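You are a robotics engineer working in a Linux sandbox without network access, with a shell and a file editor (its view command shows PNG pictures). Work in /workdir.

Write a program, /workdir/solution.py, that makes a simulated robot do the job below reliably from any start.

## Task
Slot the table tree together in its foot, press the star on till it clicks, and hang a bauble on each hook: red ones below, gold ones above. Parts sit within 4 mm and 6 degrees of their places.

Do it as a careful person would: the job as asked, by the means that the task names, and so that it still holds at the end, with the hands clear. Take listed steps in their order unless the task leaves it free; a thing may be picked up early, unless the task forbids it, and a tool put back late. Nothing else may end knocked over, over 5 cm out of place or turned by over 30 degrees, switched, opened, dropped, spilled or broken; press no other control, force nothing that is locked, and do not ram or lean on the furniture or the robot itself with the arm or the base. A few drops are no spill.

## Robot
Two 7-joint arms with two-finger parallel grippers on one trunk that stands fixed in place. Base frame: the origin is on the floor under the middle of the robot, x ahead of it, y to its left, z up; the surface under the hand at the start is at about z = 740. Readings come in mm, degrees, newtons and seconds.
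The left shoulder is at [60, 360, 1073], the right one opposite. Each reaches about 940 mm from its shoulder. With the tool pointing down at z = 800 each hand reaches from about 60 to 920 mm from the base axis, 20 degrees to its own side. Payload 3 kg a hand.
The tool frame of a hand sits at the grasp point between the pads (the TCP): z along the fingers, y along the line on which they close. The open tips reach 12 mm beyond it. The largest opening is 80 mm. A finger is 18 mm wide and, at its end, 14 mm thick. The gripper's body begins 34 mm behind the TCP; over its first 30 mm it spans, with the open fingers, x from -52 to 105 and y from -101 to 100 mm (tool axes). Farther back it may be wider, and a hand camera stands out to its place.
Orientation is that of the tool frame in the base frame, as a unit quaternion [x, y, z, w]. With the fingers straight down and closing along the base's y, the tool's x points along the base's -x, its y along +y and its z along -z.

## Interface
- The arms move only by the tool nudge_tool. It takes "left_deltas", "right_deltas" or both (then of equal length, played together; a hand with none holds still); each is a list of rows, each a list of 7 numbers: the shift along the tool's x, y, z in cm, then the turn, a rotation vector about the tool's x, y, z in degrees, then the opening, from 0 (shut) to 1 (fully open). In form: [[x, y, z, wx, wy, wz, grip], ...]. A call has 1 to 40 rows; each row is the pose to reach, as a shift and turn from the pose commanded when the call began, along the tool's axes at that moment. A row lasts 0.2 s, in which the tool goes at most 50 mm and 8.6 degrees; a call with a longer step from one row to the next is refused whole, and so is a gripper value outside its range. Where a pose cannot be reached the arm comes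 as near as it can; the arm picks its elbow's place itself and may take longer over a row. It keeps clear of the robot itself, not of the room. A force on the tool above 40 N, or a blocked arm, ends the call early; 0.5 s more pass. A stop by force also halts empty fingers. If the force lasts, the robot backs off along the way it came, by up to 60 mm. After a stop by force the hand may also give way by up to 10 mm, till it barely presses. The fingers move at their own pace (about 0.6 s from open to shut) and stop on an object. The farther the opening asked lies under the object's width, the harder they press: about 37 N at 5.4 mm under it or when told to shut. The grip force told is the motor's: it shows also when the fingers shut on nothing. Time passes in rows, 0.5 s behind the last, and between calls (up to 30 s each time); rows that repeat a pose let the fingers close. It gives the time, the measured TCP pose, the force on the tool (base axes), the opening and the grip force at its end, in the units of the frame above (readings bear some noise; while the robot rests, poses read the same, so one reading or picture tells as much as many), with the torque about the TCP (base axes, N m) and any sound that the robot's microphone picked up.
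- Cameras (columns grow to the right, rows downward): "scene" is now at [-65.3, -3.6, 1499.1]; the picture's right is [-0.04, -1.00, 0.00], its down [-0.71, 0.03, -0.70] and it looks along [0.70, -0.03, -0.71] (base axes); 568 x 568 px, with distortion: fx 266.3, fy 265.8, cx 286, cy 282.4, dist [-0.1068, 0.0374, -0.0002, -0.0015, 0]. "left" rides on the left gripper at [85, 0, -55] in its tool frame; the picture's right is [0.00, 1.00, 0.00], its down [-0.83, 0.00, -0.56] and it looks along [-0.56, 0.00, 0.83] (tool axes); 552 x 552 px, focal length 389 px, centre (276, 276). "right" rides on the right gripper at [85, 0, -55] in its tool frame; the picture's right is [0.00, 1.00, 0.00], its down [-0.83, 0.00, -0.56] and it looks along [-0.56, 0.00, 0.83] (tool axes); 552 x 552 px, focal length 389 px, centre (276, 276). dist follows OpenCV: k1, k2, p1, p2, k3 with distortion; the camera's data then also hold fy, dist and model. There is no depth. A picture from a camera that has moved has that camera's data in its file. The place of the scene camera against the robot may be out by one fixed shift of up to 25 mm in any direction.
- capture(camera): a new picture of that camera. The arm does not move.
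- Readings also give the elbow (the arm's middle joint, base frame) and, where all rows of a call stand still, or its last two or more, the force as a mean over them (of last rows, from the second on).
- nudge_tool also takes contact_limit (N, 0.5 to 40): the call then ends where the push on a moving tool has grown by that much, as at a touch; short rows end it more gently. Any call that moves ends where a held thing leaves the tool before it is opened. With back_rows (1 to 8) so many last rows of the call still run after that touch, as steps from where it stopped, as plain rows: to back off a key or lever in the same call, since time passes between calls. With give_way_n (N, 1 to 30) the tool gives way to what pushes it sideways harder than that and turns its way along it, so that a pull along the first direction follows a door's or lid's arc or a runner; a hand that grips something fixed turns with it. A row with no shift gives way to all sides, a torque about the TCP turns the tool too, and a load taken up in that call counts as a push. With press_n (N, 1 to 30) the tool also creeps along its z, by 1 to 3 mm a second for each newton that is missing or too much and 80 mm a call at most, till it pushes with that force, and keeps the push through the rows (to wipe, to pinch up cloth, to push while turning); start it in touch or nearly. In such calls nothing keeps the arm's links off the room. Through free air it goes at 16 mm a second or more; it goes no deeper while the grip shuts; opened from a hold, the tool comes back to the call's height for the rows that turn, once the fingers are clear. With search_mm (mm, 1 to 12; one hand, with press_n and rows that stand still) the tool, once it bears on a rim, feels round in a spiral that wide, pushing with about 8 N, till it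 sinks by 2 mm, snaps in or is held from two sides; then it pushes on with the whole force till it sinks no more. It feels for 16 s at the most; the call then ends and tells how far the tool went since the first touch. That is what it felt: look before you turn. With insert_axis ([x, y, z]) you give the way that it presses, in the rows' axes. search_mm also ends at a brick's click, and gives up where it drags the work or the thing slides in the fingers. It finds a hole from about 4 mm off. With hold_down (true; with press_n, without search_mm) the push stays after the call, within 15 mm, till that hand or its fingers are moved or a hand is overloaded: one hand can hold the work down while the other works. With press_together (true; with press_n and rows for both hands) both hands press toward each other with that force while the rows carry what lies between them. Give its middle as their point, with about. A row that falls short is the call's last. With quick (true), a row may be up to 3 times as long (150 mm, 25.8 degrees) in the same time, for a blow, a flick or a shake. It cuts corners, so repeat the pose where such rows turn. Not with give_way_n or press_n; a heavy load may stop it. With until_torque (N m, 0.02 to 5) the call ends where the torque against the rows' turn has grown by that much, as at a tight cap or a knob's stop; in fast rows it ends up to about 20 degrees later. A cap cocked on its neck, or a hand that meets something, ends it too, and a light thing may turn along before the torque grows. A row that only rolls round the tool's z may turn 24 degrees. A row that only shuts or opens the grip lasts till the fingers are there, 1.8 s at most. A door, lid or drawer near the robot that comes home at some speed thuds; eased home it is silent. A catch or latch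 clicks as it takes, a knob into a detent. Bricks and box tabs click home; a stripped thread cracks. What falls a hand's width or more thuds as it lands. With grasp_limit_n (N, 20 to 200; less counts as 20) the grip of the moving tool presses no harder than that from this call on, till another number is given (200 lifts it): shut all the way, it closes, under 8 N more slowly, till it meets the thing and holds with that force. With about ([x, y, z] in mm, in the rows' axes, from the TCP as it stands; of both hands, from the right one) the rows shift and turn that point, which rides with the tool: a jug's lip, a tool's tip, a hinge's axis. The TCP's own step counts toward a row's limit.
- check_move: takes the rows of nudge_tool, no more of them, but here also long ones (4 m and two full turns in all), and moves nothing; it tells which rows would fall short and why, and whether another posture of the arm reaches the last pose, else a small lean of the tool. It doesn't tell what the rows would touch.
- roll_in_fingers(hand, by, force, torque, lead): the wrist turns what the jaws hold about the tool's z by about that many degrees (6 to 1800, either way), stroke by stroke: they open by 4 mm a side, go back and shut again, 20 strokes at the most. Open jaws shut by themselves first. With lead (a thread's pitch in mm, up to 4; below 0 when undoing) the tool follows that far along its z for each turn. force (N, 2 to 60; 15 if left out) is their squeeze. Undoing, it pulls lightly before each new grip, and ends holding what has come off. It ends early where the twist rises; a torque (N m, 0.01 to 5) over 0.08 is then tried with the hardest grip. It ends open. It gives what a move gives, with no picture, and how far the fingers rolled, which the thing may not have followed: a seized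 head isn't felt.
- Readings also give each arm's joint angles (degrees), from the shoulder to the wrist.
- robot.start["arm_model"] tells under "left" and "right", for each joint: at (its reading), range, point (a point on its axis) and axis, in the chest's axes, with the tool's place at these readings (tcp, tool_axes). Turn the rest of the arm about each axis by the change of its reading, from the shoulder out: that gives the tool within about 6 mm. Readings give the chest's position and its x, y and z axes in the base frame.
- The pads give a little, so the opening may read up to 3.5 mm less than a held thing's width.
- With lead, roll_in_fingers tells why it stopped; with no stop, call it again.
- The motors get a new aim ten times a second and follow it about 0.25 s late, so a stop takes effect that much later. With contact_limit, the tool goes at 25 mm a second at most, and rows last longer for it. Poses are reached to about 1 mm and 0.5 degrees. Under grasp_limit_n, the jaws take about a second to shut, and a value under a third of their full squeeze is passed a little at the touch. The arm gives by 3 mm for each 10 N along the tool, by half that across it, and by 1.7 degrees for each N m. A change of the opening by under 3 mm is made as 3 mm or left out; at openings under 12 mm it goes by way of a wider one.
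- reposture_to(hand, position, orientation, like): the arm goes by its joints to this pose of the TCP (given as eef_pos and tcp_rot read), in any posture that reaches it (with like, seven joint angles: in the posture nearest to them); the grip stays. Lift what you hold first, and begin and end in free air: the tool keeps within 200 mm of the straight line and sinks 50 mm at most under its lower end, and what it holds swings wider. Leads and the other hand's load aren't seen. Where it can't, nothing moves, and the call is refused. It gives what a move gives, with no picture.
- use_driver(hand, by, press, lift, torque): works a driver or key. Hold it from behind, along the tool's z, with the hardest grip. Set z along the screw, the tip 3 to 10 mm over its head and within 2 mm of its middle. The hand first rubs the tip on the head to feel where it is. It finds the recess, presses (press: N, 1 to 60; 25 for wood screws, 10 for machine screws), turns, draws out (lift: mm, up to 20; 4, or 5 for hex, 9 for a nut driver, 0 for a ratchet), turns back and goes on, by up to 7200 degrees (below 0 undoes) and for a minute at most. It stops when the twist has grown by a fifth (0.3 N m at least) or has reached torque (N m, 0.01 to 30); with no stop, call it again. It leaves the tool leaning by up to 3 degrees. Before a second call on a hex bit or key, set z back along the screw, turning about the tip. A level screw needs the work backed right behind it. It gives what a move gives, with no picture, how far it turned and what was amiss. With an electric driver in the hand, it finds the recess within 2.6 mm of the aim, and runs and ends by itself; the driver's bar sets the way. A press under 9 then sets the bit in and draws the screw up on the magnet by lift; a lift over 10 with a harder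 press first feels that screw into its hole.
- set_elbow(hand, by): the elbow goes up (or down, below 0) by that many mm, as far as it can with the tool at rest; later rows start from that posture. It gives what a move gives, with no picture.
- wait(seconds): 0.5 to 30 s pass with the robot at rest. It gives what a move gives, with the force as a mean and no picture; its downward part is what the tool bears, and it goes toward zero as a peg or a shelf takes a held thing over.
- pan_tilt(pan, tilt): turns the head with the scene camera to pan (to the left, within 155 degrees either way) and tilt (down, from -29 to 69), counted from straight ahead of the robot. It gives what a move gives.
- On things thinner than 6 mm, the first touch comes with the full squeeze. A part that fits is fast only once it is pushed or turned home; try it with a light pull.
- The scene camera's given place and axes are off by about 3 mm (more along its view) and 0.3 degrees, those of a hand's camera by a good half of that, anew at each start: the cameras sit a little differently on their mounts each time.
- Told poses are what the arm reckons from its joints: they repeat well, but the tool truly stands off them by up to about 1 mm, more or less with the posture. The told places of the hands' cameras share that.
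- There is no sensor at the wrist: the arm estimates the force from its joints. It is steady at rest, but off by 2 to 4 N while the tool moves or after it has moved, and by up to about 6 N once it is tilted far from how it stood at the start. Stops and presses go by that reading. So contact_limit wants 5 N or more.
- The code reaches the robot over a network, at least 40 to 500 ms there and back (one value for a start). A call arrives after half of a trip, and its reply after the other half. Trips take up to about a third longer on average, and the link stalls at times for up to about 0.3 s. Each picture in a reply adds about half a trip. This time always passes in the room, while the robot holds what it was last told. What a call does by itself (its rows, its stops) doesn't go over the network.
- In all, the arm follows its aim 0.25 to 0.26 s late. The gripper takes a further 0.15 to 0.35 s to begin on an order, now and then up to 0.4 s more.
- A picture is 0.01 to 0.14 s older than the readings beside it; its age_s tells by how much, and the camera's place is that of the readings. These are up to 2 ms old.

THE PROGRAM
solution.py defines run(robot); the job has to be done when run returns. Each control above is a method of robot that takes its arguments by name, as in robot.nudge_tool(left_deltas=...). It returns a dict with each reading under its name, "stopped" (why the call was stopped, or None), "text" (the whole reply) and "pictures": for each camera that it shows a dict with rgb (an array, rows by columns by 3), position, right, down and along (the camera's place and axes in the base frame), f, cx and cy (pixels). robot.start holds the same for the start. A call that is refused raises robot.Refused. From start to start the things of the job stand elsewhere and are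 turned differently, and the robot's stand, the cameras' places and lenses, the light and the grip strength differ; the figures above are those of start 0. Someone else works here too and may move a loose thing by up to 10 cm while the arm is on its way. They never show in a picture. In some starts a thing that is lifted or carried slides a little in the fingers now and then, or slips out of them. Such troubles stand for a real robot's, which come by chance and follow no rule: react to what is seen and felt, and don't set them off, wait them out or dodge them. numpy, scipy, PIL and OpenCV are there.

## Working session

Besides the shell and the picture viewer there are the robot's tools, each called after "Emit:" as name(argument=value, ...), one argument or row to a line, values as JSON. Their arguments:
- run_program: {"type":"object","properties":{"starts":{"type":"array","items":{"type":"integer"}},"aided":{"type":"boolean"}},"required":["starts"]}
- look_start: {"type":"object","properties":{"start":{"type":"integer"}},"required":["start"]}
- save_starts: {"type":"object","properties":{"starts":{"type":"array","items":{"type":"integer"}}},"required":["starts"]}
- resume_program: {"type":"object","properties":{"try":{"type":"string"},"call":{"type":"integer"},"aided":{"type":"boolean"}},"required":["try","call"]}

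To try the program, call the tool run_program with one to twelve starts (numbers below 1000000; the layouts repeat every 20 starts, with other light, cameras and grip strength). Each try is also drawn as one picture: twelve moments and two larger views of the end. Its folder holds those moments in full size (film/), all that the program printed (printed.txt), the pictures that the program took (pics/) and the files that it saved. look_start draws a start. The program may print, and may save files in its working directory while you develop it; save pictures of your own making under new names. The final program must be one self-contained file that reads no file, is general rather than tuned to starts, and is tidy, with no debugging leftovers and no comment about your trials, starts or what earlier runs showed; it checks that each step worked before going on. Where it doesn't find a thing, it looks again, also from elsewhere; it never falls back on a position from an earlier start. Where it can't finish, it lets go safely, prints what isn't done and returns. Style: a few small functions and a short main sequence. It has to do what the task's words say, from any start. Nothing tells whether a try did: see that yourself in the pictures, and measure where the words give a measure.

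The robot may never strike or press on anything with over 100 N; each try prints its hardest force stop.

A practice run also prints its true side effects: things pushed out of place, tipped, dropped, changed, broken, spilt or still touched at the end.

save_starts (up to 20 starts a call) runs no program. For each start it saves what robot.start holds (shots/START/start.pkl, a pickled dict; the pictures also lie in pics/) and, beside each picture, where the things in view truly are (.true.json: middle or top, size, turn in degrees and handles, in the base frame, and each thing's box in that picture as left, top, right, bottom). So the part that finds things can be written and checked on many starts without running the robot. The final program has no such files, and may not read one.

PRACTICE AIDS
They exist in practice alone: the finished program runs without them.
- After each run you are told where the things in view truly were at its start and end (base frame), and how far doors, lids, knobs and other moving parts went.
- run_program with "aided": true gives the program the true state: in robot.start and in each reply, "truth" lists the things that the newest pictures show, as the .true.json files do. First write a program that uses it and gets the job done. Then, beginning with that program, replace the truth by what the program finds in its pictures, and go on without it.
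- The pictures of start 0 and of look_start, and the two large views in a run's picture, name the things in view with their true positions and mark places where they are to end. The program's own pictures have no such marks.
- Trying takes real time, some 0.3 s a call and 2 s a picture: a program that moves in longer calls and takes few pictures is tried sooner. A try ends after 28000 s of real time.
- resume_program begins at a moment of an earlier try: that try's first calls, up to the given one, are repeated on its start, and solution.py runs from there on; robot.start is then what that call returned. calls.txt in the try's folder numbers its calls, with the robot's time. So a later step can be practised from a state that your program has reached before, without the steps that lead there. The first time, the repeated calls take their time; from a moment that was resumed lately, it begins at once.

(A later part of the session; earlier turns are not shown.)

```bash
cd /workdir && cat src/e*.py src/f*.py
```

```text
# ---------------------------------------------------------------- slotting the halves together

def crown_grasp(lean, back=0):
    """Grasp on the faces of a half's crown, beside its middle, where the other half leaves room for the fingers."""
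    return tool((17 + lean / 13, 0, 181 - lean / 5), 180, lean) @ pose(-back * Z)


CROWN_GRASPS = [crown_grasp(lean) for lean in (30, 45, 15)]
PINCH_SPOTS = [(19, 175), (30, 135), (48, 130), (42, 80), (62, 71), (13, 14)]
MEETINGS = [pose((480, 60, 1100), turn) @ pose(-110 * Z)
            for turn in Rotation.from_quat(np.random.default_rng(0).normal(size=(400, 4))).as_rotvec(degrees=True)]
DRAG_GRASPS = [(tool((0, -6.5, 52), 90, 50), 80, 44), (crown_grasp(45, 6), 32, 5), (crown_grasp(30, 4), 32, 5)]
RACK_OUTLINE = np.array([(x, y, 0) for x in np.linspace(-105, 105, 11) for y in np.linspace(-85, 85, 9)]
                        + [(-16, -170, 0)])


def crown_slack(arm, half_pose):
    return max(arm.slack(half_pose @ grasp) for grasp in CROWN_GRASPS)


def rack_goal(arm, half, rack, home, foot):
    """The pose nearest to its home, clear of the foot, at which the rack has this half well within reach."""
    def room(T):
        return np.linalg.norm(carry(inverse(foot) @ T, RACK_OUTLINE)[:, :2], axis=1).min() - FOOT_HALF * np.sqrt(2)

    back = arm.facing(home) + 180
    moves = itertools.product(range(0, 200, 8), range(-20, 21, 10), range(-60, 61, 10))
    for far, turn, way in sorted(moves, key=lambda move: max(move[0], 1.7 * abs(move[1])) + 0.1 * move[0]):
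        goal = shifted(home, far * heading(back + way)) @ pose(turn=turn * Z)
        if (crown_slack(arm, goal @ IN_RACK[half]) > 24
                and min(map(room, between(rack, [goal], 10, 5))) > min(12, room(rack) - 1)):
            return goal
    raise Trouble('there is no room to slide the rack within reach')


def slide_rack(arm, handle, goal):
    """Slides the rack to a goal by the two-hook half, which stands in it at the pose handle."""
    for grasp, opening, width in DRAG_GRASPS:
        start, end = handle @ grasp, goal @ IN_RACK[TWO] @ grasp
        if arm.can_reach(start @ pose(-45 * Z), start, end):
            arm.take(handle, model(TWO), grasp, opening, width, then=[end], entry=-45 * start[:3, 2])
            try:
                return arm.move(shifted(end, (start[2, 3] - end[2, 3]) * Z), step=8, turn=2.5)
            finally:
                arm.let_go(opening)
    raise Trouble('the rack is out of reach')


def bring_within_reach(job, half):
    """Slides the rack, if need be, so that the half can be taken and the rack is left near its home."""
    for _ in range(3):
        poses = find_in_rack(job.left, IN_RACK if half is FOUR else {TWO: pose()}, job.near['rack'], job.foot)
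        now = poses[TWO] @ inverse(IN_RACK[TWO])
        now = upright(place_of(now), yaw_of(now))
        job.rack, job.near['rack'] = now, [place_of(poses[TWO])]
        home = now if job.rack_home is None else job.rack_home
        far, angle = apart(home, now)
        if crown_slack(job.left, poses[half]) > 12 and (half is FOUR or (far < 44 and angle < 26)):
            return poses[half]
        job.rack_home, goal = home, rack_goal(job.left, half, now, home, job.foot)
        slide_rack(job.left, poses[TWO], goal)
        job.near['rack'] = [place_of(goal)]
    raise Trouble('the rack does not follow the hand')


def pinches(half):
    """Grasps on the faces of a half, all round it."""
    grasps = [pose(turn=side * Z) @ tool((x, 0, z), 180, lean) @ pose(turn=flip * Z) for (x, z), lean, side, flip
              in itertools.product(PINCH_SPOTS, range(0, 181, 30), (0, 180), (0, 180))]
    return [grasp for grasp in grasps if gap(carry(grasp, HAND), half.points) > 11
            and cv2.pointPolygonTest(np.float32(half.loops[0][:, ::2]), (grasp[0, 3], grasp[2, 3]), True) > 1.5]


def hands_clear(a, b):
    return gap(whole_hand(a), whole_hand(b)) > 22


def relays(half):
    """Grasps that leave the crown free for the other hand."""
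    return [grasp for grasp in pinches(half) if hands_clear(grasp, CROWN_GRASPS[0])]


def half_grasps(job, half, found, crowns):
    """Ways to take a half, each an arm, the half's pose, a grasp and its width: the left hand on the crown first."""
    sides = [found, found @ pose(turn=180 * Z)] if half is FOUR else [found]
    for T, grasp in itertools.product(sorted(sides, key=lambda T: -T[:3, 0] @ heading(225)), crowns):
        yield job.left, T, grasp, 5
    others, seconds = [(grasp, 5) for grasp in pinches(half)], relays(half)
    others += [(grasp, 44) for grasp in edge_grasps(job.relief(), found, 48, 44)]
    for grasp, width in sorted(others, key=lambda other: (found @ other[0])[2, 2]):
        for arm, after in ((job.left, seconds), (job.right, crowns)):
            if any(hands_clear(grasp, second) for second in after):
                yield arm, found, grasp, width


def take_half(job, half, crowns):
    """Lifts a half out of the rack, or from wherever it has fallen."""
    if half in job.lifted:
        found = find_half(job.left, half, job.standing(), [(place_of(job.rack) + place_of(job.foot)) / 2])
    else:
        found = bring_within_reach(job, half)
    relief = job.relief()
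    points = carry(found, half.points)
    rise, outline = max(25, 10 - relief.below(points)), Relief([points])
    for arm, T, grasp, width in half_grasps(job, half, found, crowns):
        start, opening = T @ grasp, min(width + 27, 60)
        if (arm.fits(relief, start, opening) and outline.room(arm.peek(start), opening) > 0
                and arm.can_reach(start, shifted(start, rise * Z))):
            if arm is job.right:
                job.left.park()
            arm.take(T, model(half), grasp, opening, width, entry=-35 * start[:3, 2])
            job.lifted.append(half)
            arm.move(shifted(start, rise * Z), step=6)
            return arm.move(arm.within_reach(shifted(start, max(rise, 160) * Z + 45 * heading(225))), step=25)
    raise Trouble('the hands do not get at the half')


def hand_over(giver, taker, grasps):
    """Passes the held half to the other hand, which takes it in one of these grasps."""
    def strain(arm, T):
        return apart(tool((0, 0, 0), arm.middle_yaw, 45), T)[1] ** 2

    own, back = inverse(giver.held), pose(-130 * Z)
    plans = itertools.product(MEETINGS, [grasp for grasp in grasps if hands_clear(own, grasp)])
    plans = sorted(plans, key=lambda plan: strain(giver, plan[0] @ own) + strain(taker, plan[0] @ plan[1]))
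    giver.park()
    for T, grasp in plans[:40]:
        if giver.can_reach(T @ own, T @ own @ back) and taker.can_reach(T @ grasp @ back, T @ grasp):
            giver.travel(T @ own, step=25, turn=6)
            taker.opening = 32
            taker.move(*taker.route(T @ grasp @ back))
            taker.shut_on(T, giver.load, grasp, 5)
            taker.source = giver.source
            giver.let_go(giver.width + 24, away=-130 * giver.pose[:3, 2])
            return giver.park()
    raise Trouble('the hands do not meet')


def inspect_half(job, half):
    """Holds the half up short of the foot, where the other hand's camera sees how it lies in the fingers."""
    left, right, held = job.left, job.right, job.left.held
    left.travel(tool(place_of(job.foot) + 130 * heading(150) + 400 * Z, -30, 15), step=25, turn=6)
    view = right.look_at(carry(left.pose @ held, 100 * Z), 340, 60, 5)
    right.park()
    guesses = [shifted(left.pose, -z * Z) @ pose(turn=turn * Y) @ held for z in (0, 12, 24) for turn in (0, -12, 12)]
    seen, share, _ = max((fit([view], model(half), T, (4, 3, 4, 0.5, 4, 0.5), 10) for T in guesses),
                         key=lambda fitted: fitted[1])
    require(share > 0.45, 'the half does not show in the hand')
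    pinch, slip = place_of(inverse(held)), inverse(left.pose @ held) @ seen
    slide = (carry(slip, pinch) - pinch) * (1, 0, 1)
    left.held = held @ pose(pinch + slide * (np.abs(slide) > 3.5), turn_of(slip) * Y) @ pose(-pinch)


def fetch_half(job, half):
    """Gets a half into the left hand by its crown, by way of the right hand if it is held otherwise."""
    def by_crown():
        return any(np.all(np.less(apart(inverse(left.held), grasp), (9, 14))) for grasp in crowns)

    left, right = job.left, job.right
    crowns = [grasp for grasp in CROWN_GRASPS if left.slack(job.foot @ IN_FOOT[half] @ grasp) > 8]
    require(crowns, 'the foot is out of reach')
    if left.held is None and right.held is None:
        take_half(job, half, crowns)
    for _ in range(3):
        if right.held is not None:
            hand_over(right, left, crowns)
        if by_crown():
            inspect_half(job, half)
            if by_crown():
                return
        hand_over(left, right, relays(half))
    raise Trouble('the half does not sit well in the hand')


def lower_half(arm, held, seat, rims):
    """Lowers the held half to its seat and lets it go. At the height of each rim it feels for the way in."""
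    def sinks(goal, rim):
        require(not arm.push(shifted(goal, (rim + 7) * Z) @ inverse(held), step=5, stay=1, contact_limit=15),
                'the half jams')
        there = shifted(arm.pose, place_of(goal) - place_of(arm.pose @ held) + rim * Z)
        touched = arm.push(shifted(there, 5 * Z), shifted(there, -19 * Z), step=1.5, contact_limit=7)
        height = (inverse(seat) @ arm.pose @ held)[2, 3]
        require(arm.held is not None and (touched or height > -3), 'the half has not met the foot')
        return height < rim - 9

    for rim in rims:
        misses = [0 * X, Y, -Y, 2 * X, -2 * X, 2 * Y, -2 * Y, 4 * X, -4 * X]
        require(any(sinks(seat @ pose(miss), rim) for miss in misses), 'the half does not find its slot')
    arm.let_go(32)


def sight_foot(job):
    """Looks past the held half whether the foot, or the four-hook half in it, still stands where it did."""
    view = job.left.look()
    if not job.tree:
        foot, share, _ = fit([view], FOOT_MODEL, job.foot, (3, 3, 0, 0, 0, 2), 4)
        if share < 0.6 or apart(foot, job.foot)[0] > 2.5 or apart(foot, job.foot)[1] > 2:
            job.set_foot(find_foot(job.left, [place_of(job.foot)]))
        return
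    tree, share = fit_halves([view], job.tree)
    if share < 0.55 or apart(tree[FOUR], job.tree[FOUR])[0] > 2.5:
        job.tree = find_tree(job.left, job.tree)
    four = job.tree[FOUR]
    job.foot = upright((*carry(four, 100 * Z)[:2], four[2, 3]), yaw_of(four))


def slot_half(job, half):
    """Slides a half down into the foot: the four-hook half by itself, and the two-hook half over that."""
    arm, rims = job.left, [FOOT_DEPTH] if half is FOUR else [TREE_TOP, TREE_TOP / 2, FOOT_DEPTH]
    fetch_half(job, half)
    held = arm.held
    sight_foot(job)
    seat = job.foot @ IN_FOOT[half]
    arm.travel(shifted(seat, (rims[0] + 30) * Z) @ inverse(held), then=[seat @ inverse(held)], step=25, turn=6)
    lower_half(arm, held, seat, rims)
    job.tree = find_tree(arm, {**job.tree, half: seat})
    arm.untwist()
    arm.park()


# ---------------------------------------------------------------- pressing the star on

STAR_GRASP = tool(36 * Z, 0, 20)
FREE_SPOTS = np.array([(x, y, 0) for y in (60, 30, 80) for x in (40, -40, 70, -70)])


def take_star(job, top):
    """Lifts the star by its faces. If it lies, it is first stood on a free part of the board."""
    arm = job.right
    for _ in range(3):
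        star = find_star(arm, [job.board @ pose(STAR_SEAT), shifted(top, 3 * Z)])
        star = star @ pose(turn=180 * round(wrap(45 - yaw_of(star)) / 180) * Z)
        for T in (star, star @ pose(turn=180 * Z)):
            if arm.fits(job.relief(), T @ STAR_GRASP, 32):
                arm.take(T, STAR_MODEL, STAR_GRASP, 32, 8)
                return arm.lift()
        goals = [upright(spot, yaw) for spot in carry(job.board, FREE_SPOTS) for yaw in range(0, 360, 30)]
        plans = [(grasp, goals) for grasp in edge_grasps(job.relief(), star, 41.4, 45.6)]
        stand_up(arm, job.relief(), star, STAR_MODEL, 45.6, plans)
    raise Trouble('the star does not stay standing')


def sight_peg(view, tree, star):
    """Where the tree's top lies from the star's socket in this view: true across the view, rough along it."""
    across = np.cross(Z, place_of(star) - place_of(view.pose))
    half = max(tree, key=lambda half: abs(across @ tree[half][:3, 0]))
    covers = [(other, T) for other, T in tree.items() if other is not half] + [(STAR, star)]
    seen, share, _ = fit([view], model(half), tree[half], (3, 3, 3, 0, 0, 0), 6, covers, FOOT_Z + 130)
    socket, socket_share, _ = fit([view], model(SOCKET), star, (3, 3, 3, 0, 0, 0), 5)
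    require(min(share, socket_share) > 0.4, 'the star is not over the peg')
    return carry(seen, TREE_TOP * Z) - place_of(socket)


def line_up_star(job, top):
    """Sights the held star over the peg with both cameras. Gives the way from its socket to the tree's top."""
    right, left, held = job.right, job.left, job.right.held
    for hover in (30, 20, 20, 20):
        right.move(shifted(top, (hover + 4) * Z) @ inverse(held), shifted(top, hover * Z) @ inverse(held), stay=1)
        own = right.look(at_load=True)
        side = left.look_at(place_of(top) + 20 * Z, 270, yaw_of(top) - 65, 15) if hover == 30 else left.look()
        star, share, _ = fit([side], STAR_MODEL, right.pose @ held, (4, 3, 4, 0, 5, 0), 8)
        require(share > 0.3, 'the star is not in the hand')
        tilt = turn_of(inverse(right.pose @ held) @ star)[1]
        rays = [place_of(top) - place_of(view.pose) for view in (own, side)]
        a, b = (unit(np.cross(Z, ray)) for ray in rays)
        c = unit(np.cross(rays[1], b))
        own_way, side_way = sight_peg(own, job.tree, right.pose @ held), sight_peg(side, job.tree, star)
        way = np.linalg.solve([a, b, c], [a @ own_way, b @ side_way, c @ side_way])
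        print('way', way, tilt)
        if hover == 20 and np.hypot(*way[:2]) < 1.2 and abs(tilt) < 2:
            return way
        star = right.pose @ held @ pose(turn=tilt * (abs(tilt) > 1.5) * Y)
        held = right.held = inverse(right.pose) @ shifted(star, place_of(top) - way - place_of(star))
    raise Trouble('the star does not line up with the peg')


def press_star(job):
    """Sets the star on the peg and presses it till it clicks."""
    arm = job.right
    arm.put_back()
    job.tree = find_tree(arm, job.tree)
    top = upright(carry(job.tree[TWO], TREE_TOP * Z), arm.facing(job.foot) - 40)
    take_star(job, top)
    arm.travel(shifted(top, 34 * Z) @ inverse(arm.held), then=[top @ inverse(arm.held)])
    arm.heard, held = '', arm.held
    for _ in range(4):
        way = line_up_star(job, top)
        seat = shifted(arm.pose, way)
        arm.push(shifted(seat, 16 * Z), shifted(seat, -2 * Z), step=1.5, contact_limit=6)
        require(arm.held is not None, 'the star has left the hand')
        print('star depth', arm.pose[2, 3] - seat[2, 3])
        if arm.pose[2, 3] - seat[2, 3] < 7:
            break
    else:
        raise Trouble('the star does not find the peg')
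    down = (-arm.pose[2, :3]).tolist()
    for force in (15, 23, 30, 35):
        if 'snap' not in arm.heard:
            arm.push(arm.pose, stay=8, press_n=force, insert_axis=down)
    arm.push(arm.pose, stay=8, press_n=2, insert_axis=down)
    require('snap' in arm.heard, 'the star does not click')
    job.star = inverse(job.tree[TWO]) @ top
    arm.let_go(32)
    job.left.park()
```

```bash
cd /workdir && cat src/g*.py src/h*.py; for f in log main sab plan1 plan2 off v1 v4 fake; do echo "### $f"; cat dev/$f.py; done; cat dev/lg.sh
```

```text
# ---------------------------------------------------------------- hanging the baubles

RING_GRASP = tool(BALL_DROP * Z, 0, 40) @ pose(-6 * Z)
SIDES = {'far': (FOUR, 180), 'left': (TWO, 0), 'near': (FOUR, 0)}
HOOKS = list(itertools.product(SIDES, NOTCH))


def side_pose(tree, side):
    """The frame of the half that bears this side's hooks, with x toward them."""
    half, turn = SIDES[side]
    return tree[half] @ pose(turn=turn * Z)


def on_hook(side, colour, out=0, up=0):
    """The pose of a bauble that hangs in its notch, or so far out from there and above."""
    return side @ pose(NOTCH[colour] + (out, 0, up + 0.4 - RING_HOLE - BALL_DROP), 180 * Z)


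def loose_baubles(job, colour):
    """The baubles on the board or near it, and if none of them has this colour, those where one turns up."""
    def spot(view):
        return next((place_of(T) for kind, T in spot_baubles([view], job.hanging()) if kind == colour), None)

    baubles = spot_baubles(two_views(job.right, place_of(job.board), 320), job.hanging())
    if colour not in dict(baubles):
        place, _ = seek(job.right, spot, [], colour + ' bauble')
        baubles.append((colour, pose(place)))
    return baubles


def turn_tree(job, angle):
    """Turns the tree in its foot by the star, as far toward this angle as the wrist allows."""
    arm, star = job.right, job.tree[TWO] @ job.star
    star = upright(place_of(star), yaw_of(star))
    for stroke, lean in itertools.product((angle, angle / 2, angle / 4), (0, 15, 30)):
        grasps = [tool(38 * Z, flip, lean) for flip in (0, 180)]
        grasp = min(grasps, key=lambda grasp: abs(wrap(arm.roll(star @ grasp) + stroke / 2)))
        arc = [star @ pose(turn=a * Z) @ grasp for a in np.linspace(0, stroke, 2 + int(abs(stroke) / 5))]
        if arm.can_reach(*arc):
            arm.take(star, STAR_MODEL, grasp, 32, 8, then=arc)
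            start = arm.pose
            try:
                return arm.move(*arc[1:])
            finally:
                done = bearing(arm.pose[:3, 1]) - bearing(start[:3, 1])
                job.tree = {half: turned(T, done, place_of(star)) for half, T in job.tree.items()}
                arm.let_go(32)
    raise Trouble('the star is out of reach')


def bring_round(job, side):
    """Turns the tree till the hand gets at this side's hooks, clear of the wall and of the loose baubles."""
    def room(T):
        hands = [on_hook(T, colour, out) @ RING_GRASP for colour in NOTCH for out in (0, 20, 40)]
        return min(min(relief.room(H, 32), job.right.wall_gap(H), job.right.slack(H) - 10) for H in hands)

    ahead, relief = job.right.facing(job.tree[FOUR]) + 180, Relief(job.low_things())
    for _ in range(4):
        now = side_pose(job.tree, side)
        if abs(wrap(yaw_of(now) - ahead)) < 45 and room(now) > 3:
            return
        liked = job.foot_yaw if side == 'near' else ahead
        ways = [ahead + turn for turn in range(-40, 41, 5)]
        way = min(ways, key=lambda way: (-min(room(upright(place_of(now), way)), 12), abs(wrap(way - liked))))
        turn_tree(job, wrap(way - yaw_of(now) - 60) + 60)
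        job.tree = find_tree(job.right, job.tree)
    raise Trouble('the tree does not come round')


def ring_toward_hand(job, bauble):
    """The bauble's pose with the side of its ring toward the hand that the hand gets at, if there is one."""
    T = bauble @ pose(turn=180 * round(wrap(30 - yaw_of(bauble)) / 180) * Z)
    sides = [T, T @ pose(turn=180 * Z)] if tilt_of(T) > 15 else [T]
    return next((T for T in sides if job.right.fits(job.relief(bauble), T @ RING_GRASP, 34)), None)


def stand_bauble(job, colour, bauble):
    """Takes a bauble by its ball and sets it in a free seat, as nearly upright as the hand can."""
    def grip(place, yaw, lean):
        return tool(place, yaw, lean) @ pose(-6 * Z)

    def tilt(yaw, lean, end):
        return tilt_of(grip(place_of(bauble), 0, end) @ inverse(grip(place_of(bauble), yaw, lean)) @ bauble)

    def plan(yaw, lean, end):
        grasp = inverse(bauble) @ grip(place_of(bauble), yaw, lean)
        return grasp, (grip(seat, way, end) @ inverse(grasp) for seat in seats for way in range(0, 360, 30))

    relief, leans = job.relief(bauble), range(-40, 21, 10)
    seats = carry(job.board, np.vstack(list(SEATS.values())) + (SEAT_HEIGHT + 2) * Z)
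    seats = [seat for seat in seats if relief.below(seat + 20 * CORNERS * (1, 1, 0)) > 0]
    moves = sorted(itertools.product(range(0, 360, 15), leans, leans),
                   key=lambda move: tilt(*move) + 0.2 * np.linalg.norm(move[1:]))
    stand_up(job.right, relief, bauble, bauble_model(colour), 2 * BALL_RADIUS, itertools.starmap(plan, moves))


def take_bauble(job, side, colour):
    """Brings this side of the tree round, and lifts the bauble of this colour that the hand gets at best."""
    arm = job.right
    for _ in range(5):
        job.loose = loose_baubles(job, colour)
        bring_round(job, side)
        chosen = min((T for kind, T in job.loose if kind == colour),
                     key=lambda T: (ring_toward_hand(job, T) is None, tilt_of(T) > 15, place_of(T) @ heading(30)))
        height = LOW_Z if apart(chosen, job.board)[0] < 100 else None
        seen = [T for kind, T in spot_baubles(two_views(arm, carry(chosen, 8 * Z), 180, height), job.hanging())
                if kind == colour and apart(T, chosen)[0] < 25]
        require(seen, 'the bauble is no longer where it was seen')
        bauble = ring_toward_hand(job, seen[0])
        if bauble is not None:
            arm.take(bauble, bauble_model(colour), RING_GRASP, 34, 20, height)
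            job.loose = [(kind, T) for kind, T in job.loose if T is not chosen]
            return arm.lift()
        stand_bauble(job, colour, seen[0])
    raise Trouble('the bauble does not stay standing')


def sight_hook(job, side, colour):
    """Looks how the held bauble lies in the fingers, and whether the tree still stands where it did."""
    arm, view = job.right, job.right.look(at_load=True)
    require(arm.held is not None, 'the bauble has left the hand')
    seen, share, _ = fit([view], bauble_model(colour), arm.pose @ arm.held, (1, 1, 3, 3, 3, 0), 5)
    require(share > 0.25, 'the bauble does not show in the hand')
    print('inhand', show(inverse(arm.pose @ arm.held) @ seen))
    arm.held = inverse(arm.pose) @ seen
    view.hide_thing(arm.load, seen)
    along, across = (FOUR, TWO) if SIDES[side][0] is FOUR else (TWO, FOUR)
    half, share, _ = fit([view], model(across), job.tree[across], (2, 2, 2, 0, 0, 0), 5,
                         [(along, job.tree[along])], FOOT_Z + 18)
    print('across', show(inverse(job.tree[across]) @ half), share)
    return share > 0.3 and apart(half, job.tree[across])[0] < 3.5


def thread_bauble(job, side, colour):
    """Passes the held bauble's ring over the tip of its hook, lowers it into the notch and lets it go."""
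    def grip(out, up):
        return on_hook(side_pose(job.tree, side), colour, out, up) @ inverse(arm.held)

    arm = job.right
    out, _, up = NOTCH['gold'] + (55, 0, 15) - NOTCH[colour]
    arm.travel(grip(out, up), LOW_Z, then=[grip(18, 6.5), grip(0, 6.5), grip(0, 0), grip(70, 30)])
    require(sight_hook(job, side, colour), 'the tree has moved')
    arm.move(grip(18, 6.5), step=10)
    try:
        arm.move(grip(0, 6.5), step=4, stay=1)
        arm.move(grip(0, 0.5), step=2, stay=1)
    finally:
        arm.let_go(32, away=70 * side_pose(job.tree, side)[:3, 0] + 30 * Z)


def hangs(view, tree, side, colour):
    """Whether this view shows a ball of this colour under its hook on this side."""
    place = on_hook(side_pose(tree, side), colour)
    seen, share, _ = fit([view], model(BALLS[colour]), place, (2, 3, 2, 0, 0, 0), 5, tree.items())
    print('hung', side, colour, show(inverse(place) @ seen), share)
    return share > 0.3 and apart(seen, place)[0] < 8


def hang_bauble(job, side, colour):
    """Hangs a bauble of this colour on its hook on this side of the tree, unless one hangs there."""
    arm = job.right
    arm.put_back()
    job.tree = find_tree(arm, job.tree)
    if not hangs(arm.look(), job.tree, side, colour):
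        take_bauble(job, side, colour)
        thread_bauble(job, side, colour)
        require(hangs(arm.look(), job.tree, side, colour), 'the bauble does not hang on its hook')
    job.hung.append((side, colour))


def check_baubles(job):
    """Looks whether all baubles still hang, and hangs any again that has come off."""
    views = two_views(job.right, carry(job.tree[FOUR], 80 * Z), 340)
    job.hung = [hook for hook in HOOKS if any(hangs(view, job.tree, *hook) for view in views)]
    for hook in HOOKS:
        if hook not in job.hung:
            hang_bauble(job, *hook)


# ---------------------------------------------------------------- the job

TRIES = 4


class Job:
    """The two arms and what is known of the things on the table."""

    def __init__(self, robot):
        self.robot, self.left, self.right = robot, Arm(robot, 'left', self.relief), Arm(robot, 'right', self.relief)
        self.foot = self.foot_yaw = self.rack = self.rack_home = self.board = self.star = None
        self.near, self.tree, self.lifted, self.loose, self.hung = {}, {}, [], [], []

    def standing(self):
        """Poses of the halves in the foot, or before that of the one that waits in the rack."""
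        return self.tree or ({} if self.rack is None else {TWO: self.rack @ IN_RACK[TWO]})

    def hanging(self):
        return [(colour, on_hook(side_pose(self.tree, side), colour)) for side, colour in self.hung]

    def low_things(self, but=None):
        """Sets of points round the foot, the rack, the board and the loose baubles but the one at this pose."""
        blocks = [(self.tree.get(FOUR, self.foot), FOOT_BLOCK), (self.rack, RACK_BLOCK), (self.board, BOARD_BLOCK)]
        things = [carry(upright(place_of(T), yaw_of(T)), block) for T, block in blocks if T is not None]
        return things + [points for colour, T in self.loose if but is None or apart(T, but)[0] > 20
                         for points in bulk_of(bauble_model(colour), T)]

    def relief(self, but=None):
        things = self.low_things(but)
        for half, T in self.standing().items():
            things += list(carry(T, half.points[:, None] + CORNERS * (1, 4, 0)))
        for colour, T in self.hanging():
            things += bulk_of(bauble_model(colour), T)
        return Relief(things if self.star is None else things + bulk_of(STAR_MODEL, self.tree[TWO] @ self.star))

    def set_foot(self, foot):
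        """Takes the slot for the four-hook half that lies most nearly along the wall, with x toward the robot."""
        self.foot_yaw = 225 + wrap(yaw_of(foot) - 225, 90)
        self.foot = upright(place_of(foot), self.foot_yaw)


def survey(job):
    """Sees roughly where things are, and calibrates both hand cameras on the foot."""
    clear_hands(job)
    scene = View(job.robot.capture(camera='scene')['pictures']['scene'])
    foot, _ = spot_foot(scene)
    greens = sorted(blobs(scene, 'green', RACK_Z + 105), key=lambda blob: -blob[1])
    reds = [p for p, area in blobs(scene, 'red', BALL_Z) if area < 1500 and p @ WALL < WALL_LIMIT[1][0]]
    job.near = {'foot': [] if foot is None else [place_of(foot)], 'rack': [p - 105 * Z for p, _ in greens[:1]],
                'board': [np.median(reds, axis=0)] if reds else []}
    job.near['foot'] = [place_of(find_foot(job.right, job.near['foot']))]
    job.board, job.loose = find_board(job.right, job.near['board'])
    job.right.park()
    job.set_foot(find_foot(job.left, job.near['foot']))


def draw_back(job):
    """Takes both hands out of the work after a step has gone wrong."""
    reply = job.robot.wait(seconds=1)
    busy = [arm for arm in (job.left, job.right) if not arm.parked()]
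    for arm in sorted(busy, key=lambda arm: arm.held is not None):
        arm.read(reply)
        if arm.held is None:
            arm.jaws(max(arm.opening, 34))
            arm.push(arm.pose @ pose(-30 * Z), step=15)
        arm.park()
    for arm in busy:
        arm.untwist()
        arm.park()


def succeeds(job, step, *details):
    """Carries out a step, afresh each time that it goes wrong. Tells whether it worked."""
    for attempt in range(TRIES):
        try:
            if attempt:
                draw_back(job)
            step(job, *details)
            return True
        except (Trouble, job.robot.Refused) as trouble:
            print(f'{step.__name__}: {trouble}')
    return False


def clear_hands(job):
    for arm in (job.left, job.right):
        arm.put_back()
        arm.park()


def run(robot):
    job = Job(robot)
    steps = [('find the foot', survey), ('stand the four-hook half in the foot', slot_half, FOUR),
             ('slot the two-hook half in', slot_half, TWO), ('press the star on', press_star)]
    steps += [(f'hang a {colour} bauble on the {side} side', hang_bauble, side, colour) for side, colour in HOOKS]
    steps += [('make sure that all baubles hang', check_baubles)]
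    while steps and succeeds(job, *steps[0][1:]):
        steps.pop(0)
    succeeds(job, clear_hands)
    print('Not done: ' + ', '.join(step[0] for step in steps) + '.' if steps else 'The tree is done.')
### log
np.set_printoptions(precision=1, suppress=True, linewidth=200)
def show(T):
    return f'{place_of(T)} yaw {yaw_of(T):.1f} tilt {turn_of(inverse(upright((0,0,0),yaw_of(T)))@T)[:2]}'
class Spy:
    def __init__(s, robot):
        s.r, s.start, s.Refused, s.n, s.truth, s.verbose = robot, robot.start, robot.Refused, 0, {}, True
        s.note(robot.start)
    def note(s, r):
        s.t = r.get('time_s', getattr(s, '__dict__').get('t', 0))
        for t in r.get('truth') or []: s.truth[t['name']] = t
    def __getattr__(s, name):
        f = getattr(s.r, name)
        def call(**kw):
            r = f(**kw); s.n += 1; s.note(r)
            if name == 'nudge_tool':
                d = 'left' if 'left_deltas' in kw else 'right'
                w = r[d + '_gripper_width']; o = s.__dict__.setdefault('grip', {})
                if kw[d + '_deltas'][-1][6] == 0 and d not in o: o[d] = (r['time_s'], r[d + '_eef_pos']); print(f'  #{s.n} GRIP {d} w={w} t={r["time_s"]} p={r[d + "_eef_pos"]}')
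                if kw[d + '_deltas'][-1][6] > 0: o.pop(d, 0)
            if name == 'nudge_tool':
                d = 'left' if 'left_deltas' in kw else 'right'
                o = {k: v for k, v in kw.items() if 'deltas' not in k}
                extra = [l for l in r['text'].split('\n') if not l.startswith(('left', 'right', 'time_s', 'chest', 'head'))]
                if s.verbose or o or r['stopped'] or 'heard' in r['text']:
                    print(f"  #{s.n} t={r['time_s']} {d[0]} {len(kw[d+'_deltas'])} {o or ''} p={r[d+'_eef_pos']} F={r[d+'_force']} w={r[d+'_gripper_width']} q={[round(q) for q in r[d+'_joint angles']]} {' | '.join(extra)[:330]}")
            elif name == 'check_move' and 'every row is in reach' not in r['text']:
                print(f'  #{s.n} check', r['text'][:200].replace('\n', ' '))
            elif name == 'reposture_to': print(f'  #{s.n} reposture', kw['hand'], r['time_s'], r[kw['hand'] + '_joint angles'], r['stopped'])
            elif name == 'capture' and s.verbose: print(f'  #{s.n} capture', kw)
            return r
        return call
_init = View.__init__
def _keep(self, picture, mount=None):
    _init(self, picture, mount); self.rgb = np.asarray(picture['rgb'])
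View.__init__ = _keep
def overlay(views, shapes, T, covers, floor, name):
    out = []
    for v in views:
        pts, nrm, edge = trace(v, shapes, T, 0.5, covers, floor)
        allp = np.concatenate([v.project(carry(T @ l, list(sh.edges(carry(inverse(T @ l), place_of(v.pose))))[0])).reshape(-1, 2) for sh, l in shapes] + [v.project(place_of(T))[None]])
        lo, hi = np.maximum(allp.min(0) - 25, 0).astype(int), np.minimum(allp.max(0) + 25, 551).astype(int)
        if min(hi - lo) < 5: continue
        k = min(6, 480 / max(hi - lo)); im = v.rgb.copy(); im[v.blind > 0] //= 2
        im = cv2.resize(np.ascontiguousarray(im[lo[1]:hi[1], lo[0]:hi[0], ::-1]), None, fx=k, fy=k, interpolation=cv2.INTER_CUBIC)
        px = v.project(carry(T, pts))
        for p, m in zip(px, np.sum(px * nrm, 1) - edge):
            cv2.circle(im, tuple(int(c) for c in ((p - lo + 0.5) * k - 0.5).round()), 1, (255, 255, 0) if abs(m) < 1.2 else (255, 0, 255), -1)
        pad = np.zeros((484, im.shape[1] + 4, 3), np.uint8); pad[:im.shape[0], :im.shape[1]] = im[:484]; out.append(pad)
    if out: cv2.imwrite(name + '.jpg', np.hstack(out), [1, 88])
_fit, _count, _quiet, _shares = fit, [0], [0], []
def fit(views, shapes, guess, spread, reach, covers=(), floor=TABLE_Z, **kw):
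    T, share, mount = _fit(views, shapes, guess, spread, reach, covers, floor, **kw)
    if _quiet[0]: return T, share, mount
    _count[0] += 1
    import sys
    print(f'  fit{_count[0]} {sys._getframe(1).f_code.co_name} {shapes[0][0].colour} n={len(views)} share={share:.2f} {show(T)}' + (f' mount {place_of(mount)} {turn_of(mount).round(2).tolist()}' if kw else ''))
    if share < 0.6: overlay(views, shapes, T, covers, floor, f'fit{_count[0]}')
    return T, share, mount
def lit(T): return f'pose({place_of(T).round(2).tolist()}, {turn_of(T).round(3).tolist()})'
def _hush(f, tell):
    def g(*a, **k):
        _quiet[0] += 1
        try: r = f(*a, **k)
        finally: _quiet[0] -= 1
        print('  ' + f.__name__, tell(r)); return r
    return g
fit_halves = _hush(fit_halves, lambda r: f'{r[1]:.2f} ' + ' '.join(('four ' if h is FOUR else 'two ') + show(T) for h, T in r[0].items()))
spot_baubles = _hush(spot_baubles, lambda r: ' '.join(f'{c[0]}{place_of(T).round()}y{yaw_of(T):.0f}t{tilt_of(T):.0f}' for c, T in r))
spot_anyhow = _hush(spot_anyhow, lambda r: f'{r[1]:.2f} {show(r[0])}')
### main
_run, _succeeds = run, succeeds
import builtins, time, pickle
_log = open('log.txt', 'w')
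NAMES = {FOUR: 'four', TWO: 'two'}
def print(*a):
    builtins.print(*a, file=_log, flush=True)
    t = ' '.join(map(str, a))
    if t.split(':')[0] in ('survey', 'slot_half', 'press_star', 'hang_bauble', 'clear_hands', 'check_baubles', 'Not done', 'DROP') or t.startswith('The tree'): builtins.print(t[:110])
def save(job):
    d = {k: v for k, v in job.__dict__.items() if k not in ('robot', 'left', 'right')}
    for k in ('tree', 'racked'):
        if k in d: d[k] = {NAMES[h]: T for h, T in d[k].items()}
    d['lifted'] = [NAMES[h] for h in d['lifted']]
    d['mounts'] = (job.left.mount, job.right.mount)
    pickle.dump(d, open(f'state{job.robot.n}.pkl', 'wb'))
def restore(job, path):
    d = pickle.load(open(path, 'rb'))
    job.left.mount, job.right.mount = d.pop('mounts')
    for k in ('tree', 'racked'):
        if d.get(k) is not None: d[k] = {FOUR if h in ('four', True) else TWO: T for h, T in d[k].items()}
    d['lifted'] = [FOUR if h == 'four' else TWO for h in d.get('lifted', [])]
    job.__dict__.update({k: v for k, v in d.items() if v is not None})
    for arm in (job.left, job.right): arm.opening = 80 if arm.width > 60 else 34
def succeeds(job, step, *d):
    print(f'== {step.__name__} {[NAMES.get(x, x) for x in d]} call {job.robot.n} t {job.robot.t}')
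    save(job); job.robot.step = step.__name__
    return _succeeds(job, step, *d)
def run(robot):
    robot = Spy(robot); robot.verbose = True
    _run(robot)
### sab
import os, sys
_rng = np.random.default_rng(int.from_bytes(os.urandom(4), 'little'))
SAB = dict(SAB_PLAN(_rng))   # (taker, n) -> (push number, fraction)
_push, _take, _st = Arm.push, Arm.take, {'n': {}, 'k': 0, 'plan': None}
def take(self, thing, shapes, grasp, opening, width, *a, **k):
    _take(self, thing, shapes, grasp, opening, width, *a, **k)
    who = sys._getframe(1).f_code.co_name
    if who == 'take_half': who = NAMES[shapes[0][0]]
    _st['n'][who] = _st['n'].get(who, 0) + 1
    _st['k'], _st['plan'] = 0, SAB.get((who, _st['n'][who]))
def push(self, *ways, **kw):
    if self.held is not None and self.opening == 0 and _st['plan'] and apart(self.pose, ways[-1])[0] > 10:
        _st['k'] += 1
        if _st['k'] == _st['plan'][0]:
            poses = between(self.pose, ways, kw.get('step', 40), kw.get('turn', 8))[:36]; frac = _st['plan'][1]; _st['plan'] = None
            n = int(len(poses) * frac); poses = (poses + [poses[-1]] * 4)[:n + 4]
            rows = self.rows(poses)
            for row in rows[self.side + '_deltas'][n:]: row[6] = (self.width + 9) / 80
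            T = poses[min(n + 2, len(poses) - 1)] @ self.held
            self.read(self.robot.nudge_tool(**rows))
            print(f'DROP: {self.robot.step} call {self.robot.n} from {place_of(T)}')
            self.held = None; self.opening = self.width
            _push(self, shifted(self.pose, 30 * Z), stay=2); self.jaws(0)
            return 'the held thing left the tool'
    return _push(self, *ways, **kw)
Arm.push, Arm.take = push, take
### plan1
def SAB_PLAN(r):
    yield ('take_star', 1), (r.choice([1, 1, 2]), r.uniform(0.1, 1))
    for n in r.choice(6, 2, replace=False): yield ('take_bauble', n + 1), (r.choice([1, 1, 2]), r.uniform(0.1, 1))
### plan2
def SAB_PLAN(r):
    yield (r.choice(['four', 'two']), 1), (r.choice([1, 2, 2, 2]), r.uniform(0, 0.8))
def press_star(job): raise SystemExit
def _run(robot, _r=_run):
    try: _r(robot)
    except SystemExit: builtins.print('halves done')
### off
# offline helpers
import sys,glob,json; sys.path.insert(0,'/workdir/dev')
from geo import load
from lay import layout
exec(''.join(open(f).read() for f in sorted(glob.glob('/workdir/src/*.py'))))
exec(open('/workdir/dev/log.py').read())
import os; os.chdir('/workdir/pics')
### v1
exec(open('/workdir/dev/off.py').read())
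import pickle, time
_quiet[0] = 1
def views_of(run, nums, side='right'):
    st = pickle.load(open(sorted(glob.glob(f'/workdir/runs/{run}/state*.pkl'), key=lambda f: len(f))[-1], 'rb'))
    return [View(load(f'/workdir/runs/{run}/pics/{n:03d}_{side}.png'), st['mounts'][side == 'right']) for n in nums]
def crop(views, shapes, T, r=40, n=130):
    out = []
    for v in views:
        c = v.project(place_of(T)); k = n / (2 * r * v.scale(place_of(T)))
        M = np.float32([[k, 0, n / 2 - k * c[0]], [0, k, n / 2 - k * c[1]]])
        im = cv2.warpAffine(np.ascontiguousarray(v.rgb[..., ::-1]), M, (n, n), flags=cv2.INTER_CUBIC)
        for sh, l in shapes:
            for p in v.project(carry(T @ l, list(sh.edges(carry(inverse(T @ l), place_of(v.pose))))[0])).reshape(-1, 2):
                q = (M @ np.append(p, 1)).round().astype(int)
                if 0 <= min(q) and max(q) < n: im[q[1], q[0]] = (255, 255, 0)
        out.append(im)
    return np.hstack(out)
def sheet_of(tiles, cols, name='tmp.png'):
    tiles = tiles + [tiles[0] * 0] * (-len(tiles) % cols)
    cv2.imwrite('/workdir/pics/' + name, np.vstack([np.hstack(tiles[i:i + cols]) for i in range(0, len(tiles), cols)]))
### v4
exec(open('/workdir/dev/fake.py').read())
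P(os.listdir('/workdir/runs/040_start22'))
job=job_of('040_start22',123)
found=upright((782.9,150.9,762.5),31.7)@pose(turn=95.3*X)
relief=job.relief(); points=carry(found,FOUR.points); outline=Relief([points]); P(relief.below(points), show(job.rack))
for arm,T,g,w in half_grasps(job,FOUR,found,CROWN_GRASPS):
    if w==44 and arm is job.left:
        s=T@g; P(s[:3,2].round(2), s[:3,0].round(1), place_of(s), 'room',round(relief.room(s,60),1),'slack',round(arm.slack(s)),'peek',round(relief.room(arm.peek(s),60)),round(outline.room(arm.peek(s),60)),'wall',round(arm.wall_gap(s)))
### fake
exec(open('/workdir/dev/v1.py').read())
import builtins, os; P=builtins.print
_m=open('/workdir/dev/main.py').read()
exec(_m[_m.index('NAMES ='):_m.index('def print')]+_m[_m.index('def restore'):_m.index('def succeeds')])
class Fake:
    start=pickle.load(open('/workdir/shots/0/start.pkl','rb'))
def job_of(run, n):
    job=Job(Fake()); restore(job, f'/workdir/runs/{run}/state{n}.pkl'); return job
#!/bin/bash
# compact log: lg.sh run_folder from_pattern
sed -n "/${2:-==}/,\$p" /workdir/runs/$1/log.txt | grep -v "sight_peg\|spot_baub\|GRIP\|capture" | awk '!/^  #[0-9]+ t=/ || /stopped|heard|limit/' | cut -c1-${3:-170}
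```

```bash
cd /workdir && python dev/v4.py | cut -c1-220; for s in 20 22 24 26 27; do echo "--- $s"; dev/lg.sh 040_start$s DROP 150 | head -14; done; ls runs/040_start22 runs/040_start22/pics | head -80
```

```text
['log.txt', 'film', 'state123.pkl', 'state0.pkl', 'calls.txt', 'solution.py', 'printed.txt', 'state40.pkl', 'pics', 'film.png']
2.9540207401213365 [782.1 217.4 744.7] yaw -148.6 tilt [0. 0.]
[-0.2  0.3 -0.9] [-0.5  0.8  0.3] [808.9 108.8 762.8] room 8.4 slack -48 peek 78 95 wall 104
[-0.2  0.4 -0.9] [-0.5  0.8  0.4] [809.1 108.4 762.6] room 7.9 slack -64 peek 81 98 wall 83
[-0.3  0.4 -0.9] [-0.5  0.7  0.5] [809.3 108.1 762.4] room 7.5 slack -80 peek 86 103 wall 64
[-0.3  0.5 -0.8] [ 0.4 -0.7 -0.6] [809.5 107.8 762.1] room -2.4 slack -96 peek 91 76 wall 47
[-0.3  0.6 -0.8] [ 0.4 -0.6 -0.6] [809.7 107.5 761.9] room -12.4 slack -112 peek 90 70 wall 30
[-0.4  0.6 -0.7] [-0.4  0.6  0.7] [809.9 107.2 761.6] room 6.0 slack -128 peek 22 117 wall 16
[-0.4  0.6 -0.7] [ 0.4 -0.6 -0.7] [809.9 107.2 761.6] room -22.3 slack -128 peek 22 85 wall 16
[-0.4  0.7 -0.6] [-0.3  0.5  0.8] [810.  107.  761.3] room 2.3 slack -144 peek 15 120 wall 2
[-0.4  0.7 -0.6] [ 0.3 -0.5 -0.8] [810.  107.  761.3] room -31.9 slack -144 peek 15 81 wall 2
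[-0.4  0.7 -0.6] [-0.3  0.5  0.8] [810.2 106.7 760.9] room -1.6 slack -159 peek 60 117 wall -9
[-0.4  0.7 -0.6] [ 0.3 -0.5 -0.8] [810.2 106.7 760.9] room -41.1 slack -159 peek 60 75 wall -9
[-0.5  0.7 -0.5] [ 0.3 -0.4 -0.9] [810.3 106.5 760.5] room -49.9 slack -173 peek 63 69 wall -18
[-0.5  0.7 -0.5] [-0.3  0.4  0.9] [810.3 106.5 760.5] room -5.4 slack -173 peek 63 114 wall -18
[-0.5  0.8 -0.4] [ 0.2 -0.4 -0.9] [810.4 106.4 760.2] room -58.2 slack -187 peek 64 64 wall -26
[-0.5  0.8 -0.4] [-0.2  0.4  0.9] [810.4 106.4 760.2] room -10.9 slack -187 peek 111 111 wall -26
[-0.5  0.8 -0.3] [-0.2  0.3  0.9] [810.5 106.2 759.8] room -16.7 slack -200 peek 107 107 wall -31
[-0.5  0.8 -0.3] [ 0.2 -0.3 -0.9] [810.5 106.2 759.8] room -65.9 slack -200 peek 57 57 wall -31
[-0.5  0.8 -0.2] [-0.1  0.2  1. ] [810.6 106.1 759.3] room -22.3 slack -213 peek 103 103 wall -35
[-0.5  0.8 -0.2] [ 0.1 -0.2 -1. ] [810.6 106.1 759.3] room -73.0 slack -213 peek 52 52 wall -35
[-0.5  0.8 -0.2] [-0.1  0.1  1. ] [810.6 106.  758.9] room -27.6 slack -224 peek 99 99 wall -36
[-0.5  0.8 -0.2] [ 0.1 -0.1 -1. ] [810.6 106.  758.9] room -79.5 slack -224 peek 47 47 wall -36
[-0.5  0.8 -0.1] [ 0.  -0.1 -1. ] [810.6 106.  758.5] room -85.2 slack -235 peek 43 43 wall -36
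[-0.5  0.8 -0.1] [-0.   0.1  1. ] [810.6 106.  758.5] room -32.6 slack -235 peek 96 96 wall -36
[-0.5  0.8  0. ] [ 0. -0.  1.] [810.6 106.  758. ] room -37.4 slack -244 peek 79 78 wall -34
[-0.5  0.8  0. ] [-0.  0. -1.] [810.6 106.  758. ] room -90.4 slack -244 peek 38 38 wall -34
[-0.5  0.8  0.1] [ 0.  -0.1  1. ] [810.6 106.  757.6] room -52.3 slack -252 peek 55 54 wall -36
[-0.5  0.8  0.1] [-0.   0.1 -1. ] [810.6 106.  757.6] room -97.8 slack -252 peek 31 31 wall -36
[-0.5  0.8  0.2] [ 0.1 -0.2  1. ] [810.6 106.1 757.2] room -75.8 slack -258 peek 32 52 wall -36
[-0.5  0.8  0.2] [-0.1  0.2 -1. ] [810.6 106.1 757.2] room -104.3 slack -258 peek 25 25 wall -36
[-0.5  0.8  0.3] [-0.1  0.2 -1. ] [810.5 106.1 758.2] room -108.6 slack -262 peek 7 17 wall -35
[-0.5  0.8  0.3] [ 0.1 -0.2  1. ] [810.5 106.1 758.2] room -97.1 slack -262 peek 7 29 wall -35
[-0.5  0.8  0.3] [ 0.2 -0.3  0.9] [810.5 106.2 760.7] room -116.0 slack -265 peek -14 8 wall -31
[-0.5  0.8  0.3] [-0.2  0.3 -0.9] [810.5 106.2 760.7] room -116.0 slack -265 peek -14 8 wall -31
[-0.5  0.8  0.4] [ 0.2 -0.4  0.9] [810.4 106.4 763.2] room -134.0 slack -265 peek -35 -14 wall -25
[-0.5  0.8  0.4] [-0.2  0.4 -0.9] [810.4 106.4 763.2] room -134.0 slack -265 peek -35 -14 wall -25
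--- 20
DROP: slot_half call 103 from [770.9 253.8 881.7]
slot_half: the held thing left the tool
  #115 reposture left 190.2 [65.8, -0.4, -27.4, 117.7, -0.3, 62.6, 18.5] None
  fit_halves 0.96 four [729.4 -46.7 746.6] yaw -164.5 tilt [-0.   0.1]
  spot_anyhow 0.31 [984.1 322.8 768.3] yaw -66.7 tilt [65.4 -5.8]
  fit_halves 0.83 four [729.1 -47.  747.2] yaw -164.4 tilt [0.1 0. ]
  spot_anyhow 0.21 [984.3 310.7 766.7] yaw 104.6 tilt [-63.3  -4.9]
  fit_halves 1.00 four [729.1 -47.4 746.2] yaw -164.6 tilt [-0.2 -0.1]
  spot_anyhow 0.72 [781.4 259.5 756.9] yaw 50.0 tilt [9.8 8.9]
  fit_halves 0.64 four [728.3 -47.5 746. ] yaw -164.6 tilt [-0.1  0.1]
  fit_halves 0.00 four [730.  -46.5 745.7] yaw -164.5 tilt [-0.1 -0.1]
  spot_anyhow 0.72 [781.4 259.8 756.1] yaw 50.0 tilt [10.1  9. ]
  fit17 take green n=1 share=0.61 [781.  259.9 756. ] yaw 50.0 tilt [10.1  9. ]
  #138 t=225.1 l 8 {'contact_limit': 10} p=[810.0, 246.7, 929.5] F=[0.8, -1.8, 1.2] w=31.9 q=[47, 61, -54, 71, 25, 63, 48] 
--- 22
DROP: slot_half call 58 from [767.6 153.3 860. ]
slot_half: the held thing left the tool
  #70 reposture left 101.0 [57.4, -0.2, -19.1, 117.4, 0.1, 62.9, 18.1] None
  fit_halves 0.60 two [775.  259.9 745. ] yaw -148.7 tilt [0.1 0.1]
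  spot_anyhow 0.75 [782.3 150.8 763. ] yaw 31.8 tilt [95.5 -0. ]
  fit_halves 0.83 two [774.8 260.  744.5] yaw -148.7 tilt [ 0.1 -0. ]
  fit_halves 0.63 two [774.6 259.8 745. ] yaw -148.6 tilt [0.  0.1]
  spot_anyhow 0.74 [782.9 150.9 762.3] yaw 31.7 tilt [95.3  0.1]
slot_half: the hands do not get at the half
  #91 reposture left 136.9 [71.5, -0.4, -33.1, 117.5, -0.2, 62.9, 18.3] None
  fit_halves 0.60 two [774.6 259.9 744.9] yaw -148.6 tilt [0.1 0.1]
  spot_anyhow 0.74 [782.6 150.9 762.5] yaw -148.3 tilt [-95.4   0. ]
  fit_halves 0.87 two [774.7 259.9 744.5] yaw -148.6 tilt [0.1 0. ]
  fit_halves 0.62 two [774.8 259.4 744.8] yaw -148.5 tilt [0.  0.1]
--- 24
DROP: slot_half call 102 from [871.3 203.2 765.2]
slot_half: the held thing left the tool
  #114 reposture left 157.1 [60.5, -0.4, -22.1, 117.5, -0.3, 62.8, 18.3] None
  fit_halves 0.98 four [722.5   7.1 747. ] yaw -145.7 tilt [0.1 0. ]
  fit_halves 0.87 four [722.2   6.9 747.1] yaw -145.8 tilt [ 0.2 -0.1]
  fit_halves 1.00 four [722.9   6.7 746.9] yaw -145.8 tilt [0.1 0. ]
  spot_anyhow 0.33 [779.1 226.5 803.1] yaw -50.6 tilt [-33.9  52.4]
  fit_halves 0.88 four [721.8   7.2 746.8] yaw -145.8 tilt [ 0.2 -0.1]
  fit_halves 0.87 four [722.8   6.2 747.6] yaw -145.6 tilt [0.5 0. ]
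  spot_anyhow 0.23 [983.9 211.  835.7] yaw -93.8 tilt [75.4 -8.3]
  fit_halves 0.81 four [721.8   6.8 746.9] yaw -145.8 tilt [ 0.2 -0.1]
slot_half: the tree half is nowhere to be seen
  #144 reposture left 197.1 [63.6, -0.3, -25.1, 117.6, -0.4, 62.6, 18.7] None
  fit_halves 0.99 four [722.7   7.2 746.9] yaw -145.7 tilt [0.1 0.1]
--- 26
DROP: slot_half call 102 from [844.6 207.  768.6]
slot_half: the held thing left the tool
  #114 reposture left 150.3 [63.8, -0.2, -25.6, 117.3, 0.3, 63.0, 18.1] None
  fit_halves 0.96 four [709.4 -24.6 745.2] yaw -154.7 tilt [0.2 0. ]
  fit_halves 0.85 four [709.4 -24.6 745.6] yaw -154.8 tilt [ 0.2 -0. ]
  fit_halves 0.99 four [709.3 -24.7 745.6] yaw -154.9 tilt [0.1 0.1]
  spot_anyhow 0.28 [860.9 203.9 763.2] yaw -162.0 tilt [ 9.8 18.2]
  fit_halves 0.93 four [708.3 -24.2 745.8] yaw -154.7 tilt [0.2 0. ]
  fit_halves 0.98 four [709.9 -24.9 746.1] yaw -154.6 tilt [0.3 0.1]
  spot_anyhow 0.28 [934.8 197.9 767.2] yaw 83.7 tilt [ 92.4 -21.7]
  fit_halves 0.91 four [708.6 -24.8 745. ] yaw -154.8 tilt [ 0.2 -0.1]
slot_half: the tree half is nowhere to be seen
  #144 reposture left 189.5 [68.3, -0.2, -30.1, 117.3, -0.1, 63.2, 18.2] None
  fit_halves 0.98 four [709.3 -24.6 745.1] yaw -154.7 tilt [0.2 0.1]
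--- 27
DROP: slot_half call 152 from [880.2 145.3 882.3]
slot_half: the held thing left the tool
  #164 reposture left 307.8 [48.3, -0.3, -9.9, 117.6, 0.0, 62.8, 18.4] None
  fit_halves 0.99 four [677.3   3.4 747.8] yaw -113.4 tilt [ 0. -0.]
  fit_halves 0.92 four [677.8   3.4 747.6] yaw -113.3 tilt [-0.  0.]
  fit_halves 0.99 four [677.4   3.2 747.8] yaw -113.2 tilt [0. 0.]
  spot_anyhow 0.66 [900.4 149.  746.1] yaw 22.7 tilt [1.6 1.9]
  fit_halves 0.00 four [677.9   3.6 747.4] yaw -113.4 tilt [0.  0.1]
  fit_halves 0.00 four [677.9   3.6 747.4] yaw -113.4 tilt [0.  0.1]
  spot_anyhow 0.72 [887.6 153.7 757.8] yaw 23.9 tilt [-0.  -0.1]
  fit18 take green n=1 share=0.00 [887.6 153.7 757.8] yaw 23.9 tilt [-0.  -0.1]
slot_half: it is no longer where it was seen
  #195 reposture left 361.7 [52.4, -0.2, -13.9, 117.4, -0.3, 62.8, 18.6] None
  fit_halves 0.99 four [677.4   3.2 747.8] yaw -113.4 tilt [ 0. -0.]
runs/040_start22:
calls.txt
film
film.png
log.txt
pics
printed.txt
solution.py
state0.pkl
state123.pkl
state40.pkl

runs/040_start22/pics:
000_left.json
000_left.png
000_right.json
000_right.png
000_scene.json
000_scene.png
006_scene.json
006_scene.png
009_right.json
009_right.png
013_right.json
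013_right.png
016_right.json
016_right.png
020_right.json
020_right.png
023_right.json
023_right.png
027_right.json
027_right.png
030_right.json
030_right.png
037_left.json
037_left.png
040_left.json
040_left.png
044_left.json
044_left.png
047_left.json
047_left.png
051_left.json
051_left.png
054_left.json
054_left.png
058_left.json
058_left.png
063_left.json
063_left.png
090_left.json
090_left.png
094_left.json
094_left.png
098_left.json
098_left.png
116_left.json
116_left.png
120_left.json
120_left.png
123_left.json
123_left.png
141_left.json
141_left.png
144_left.json
144_left.png
148_left.json
148_left.png
```

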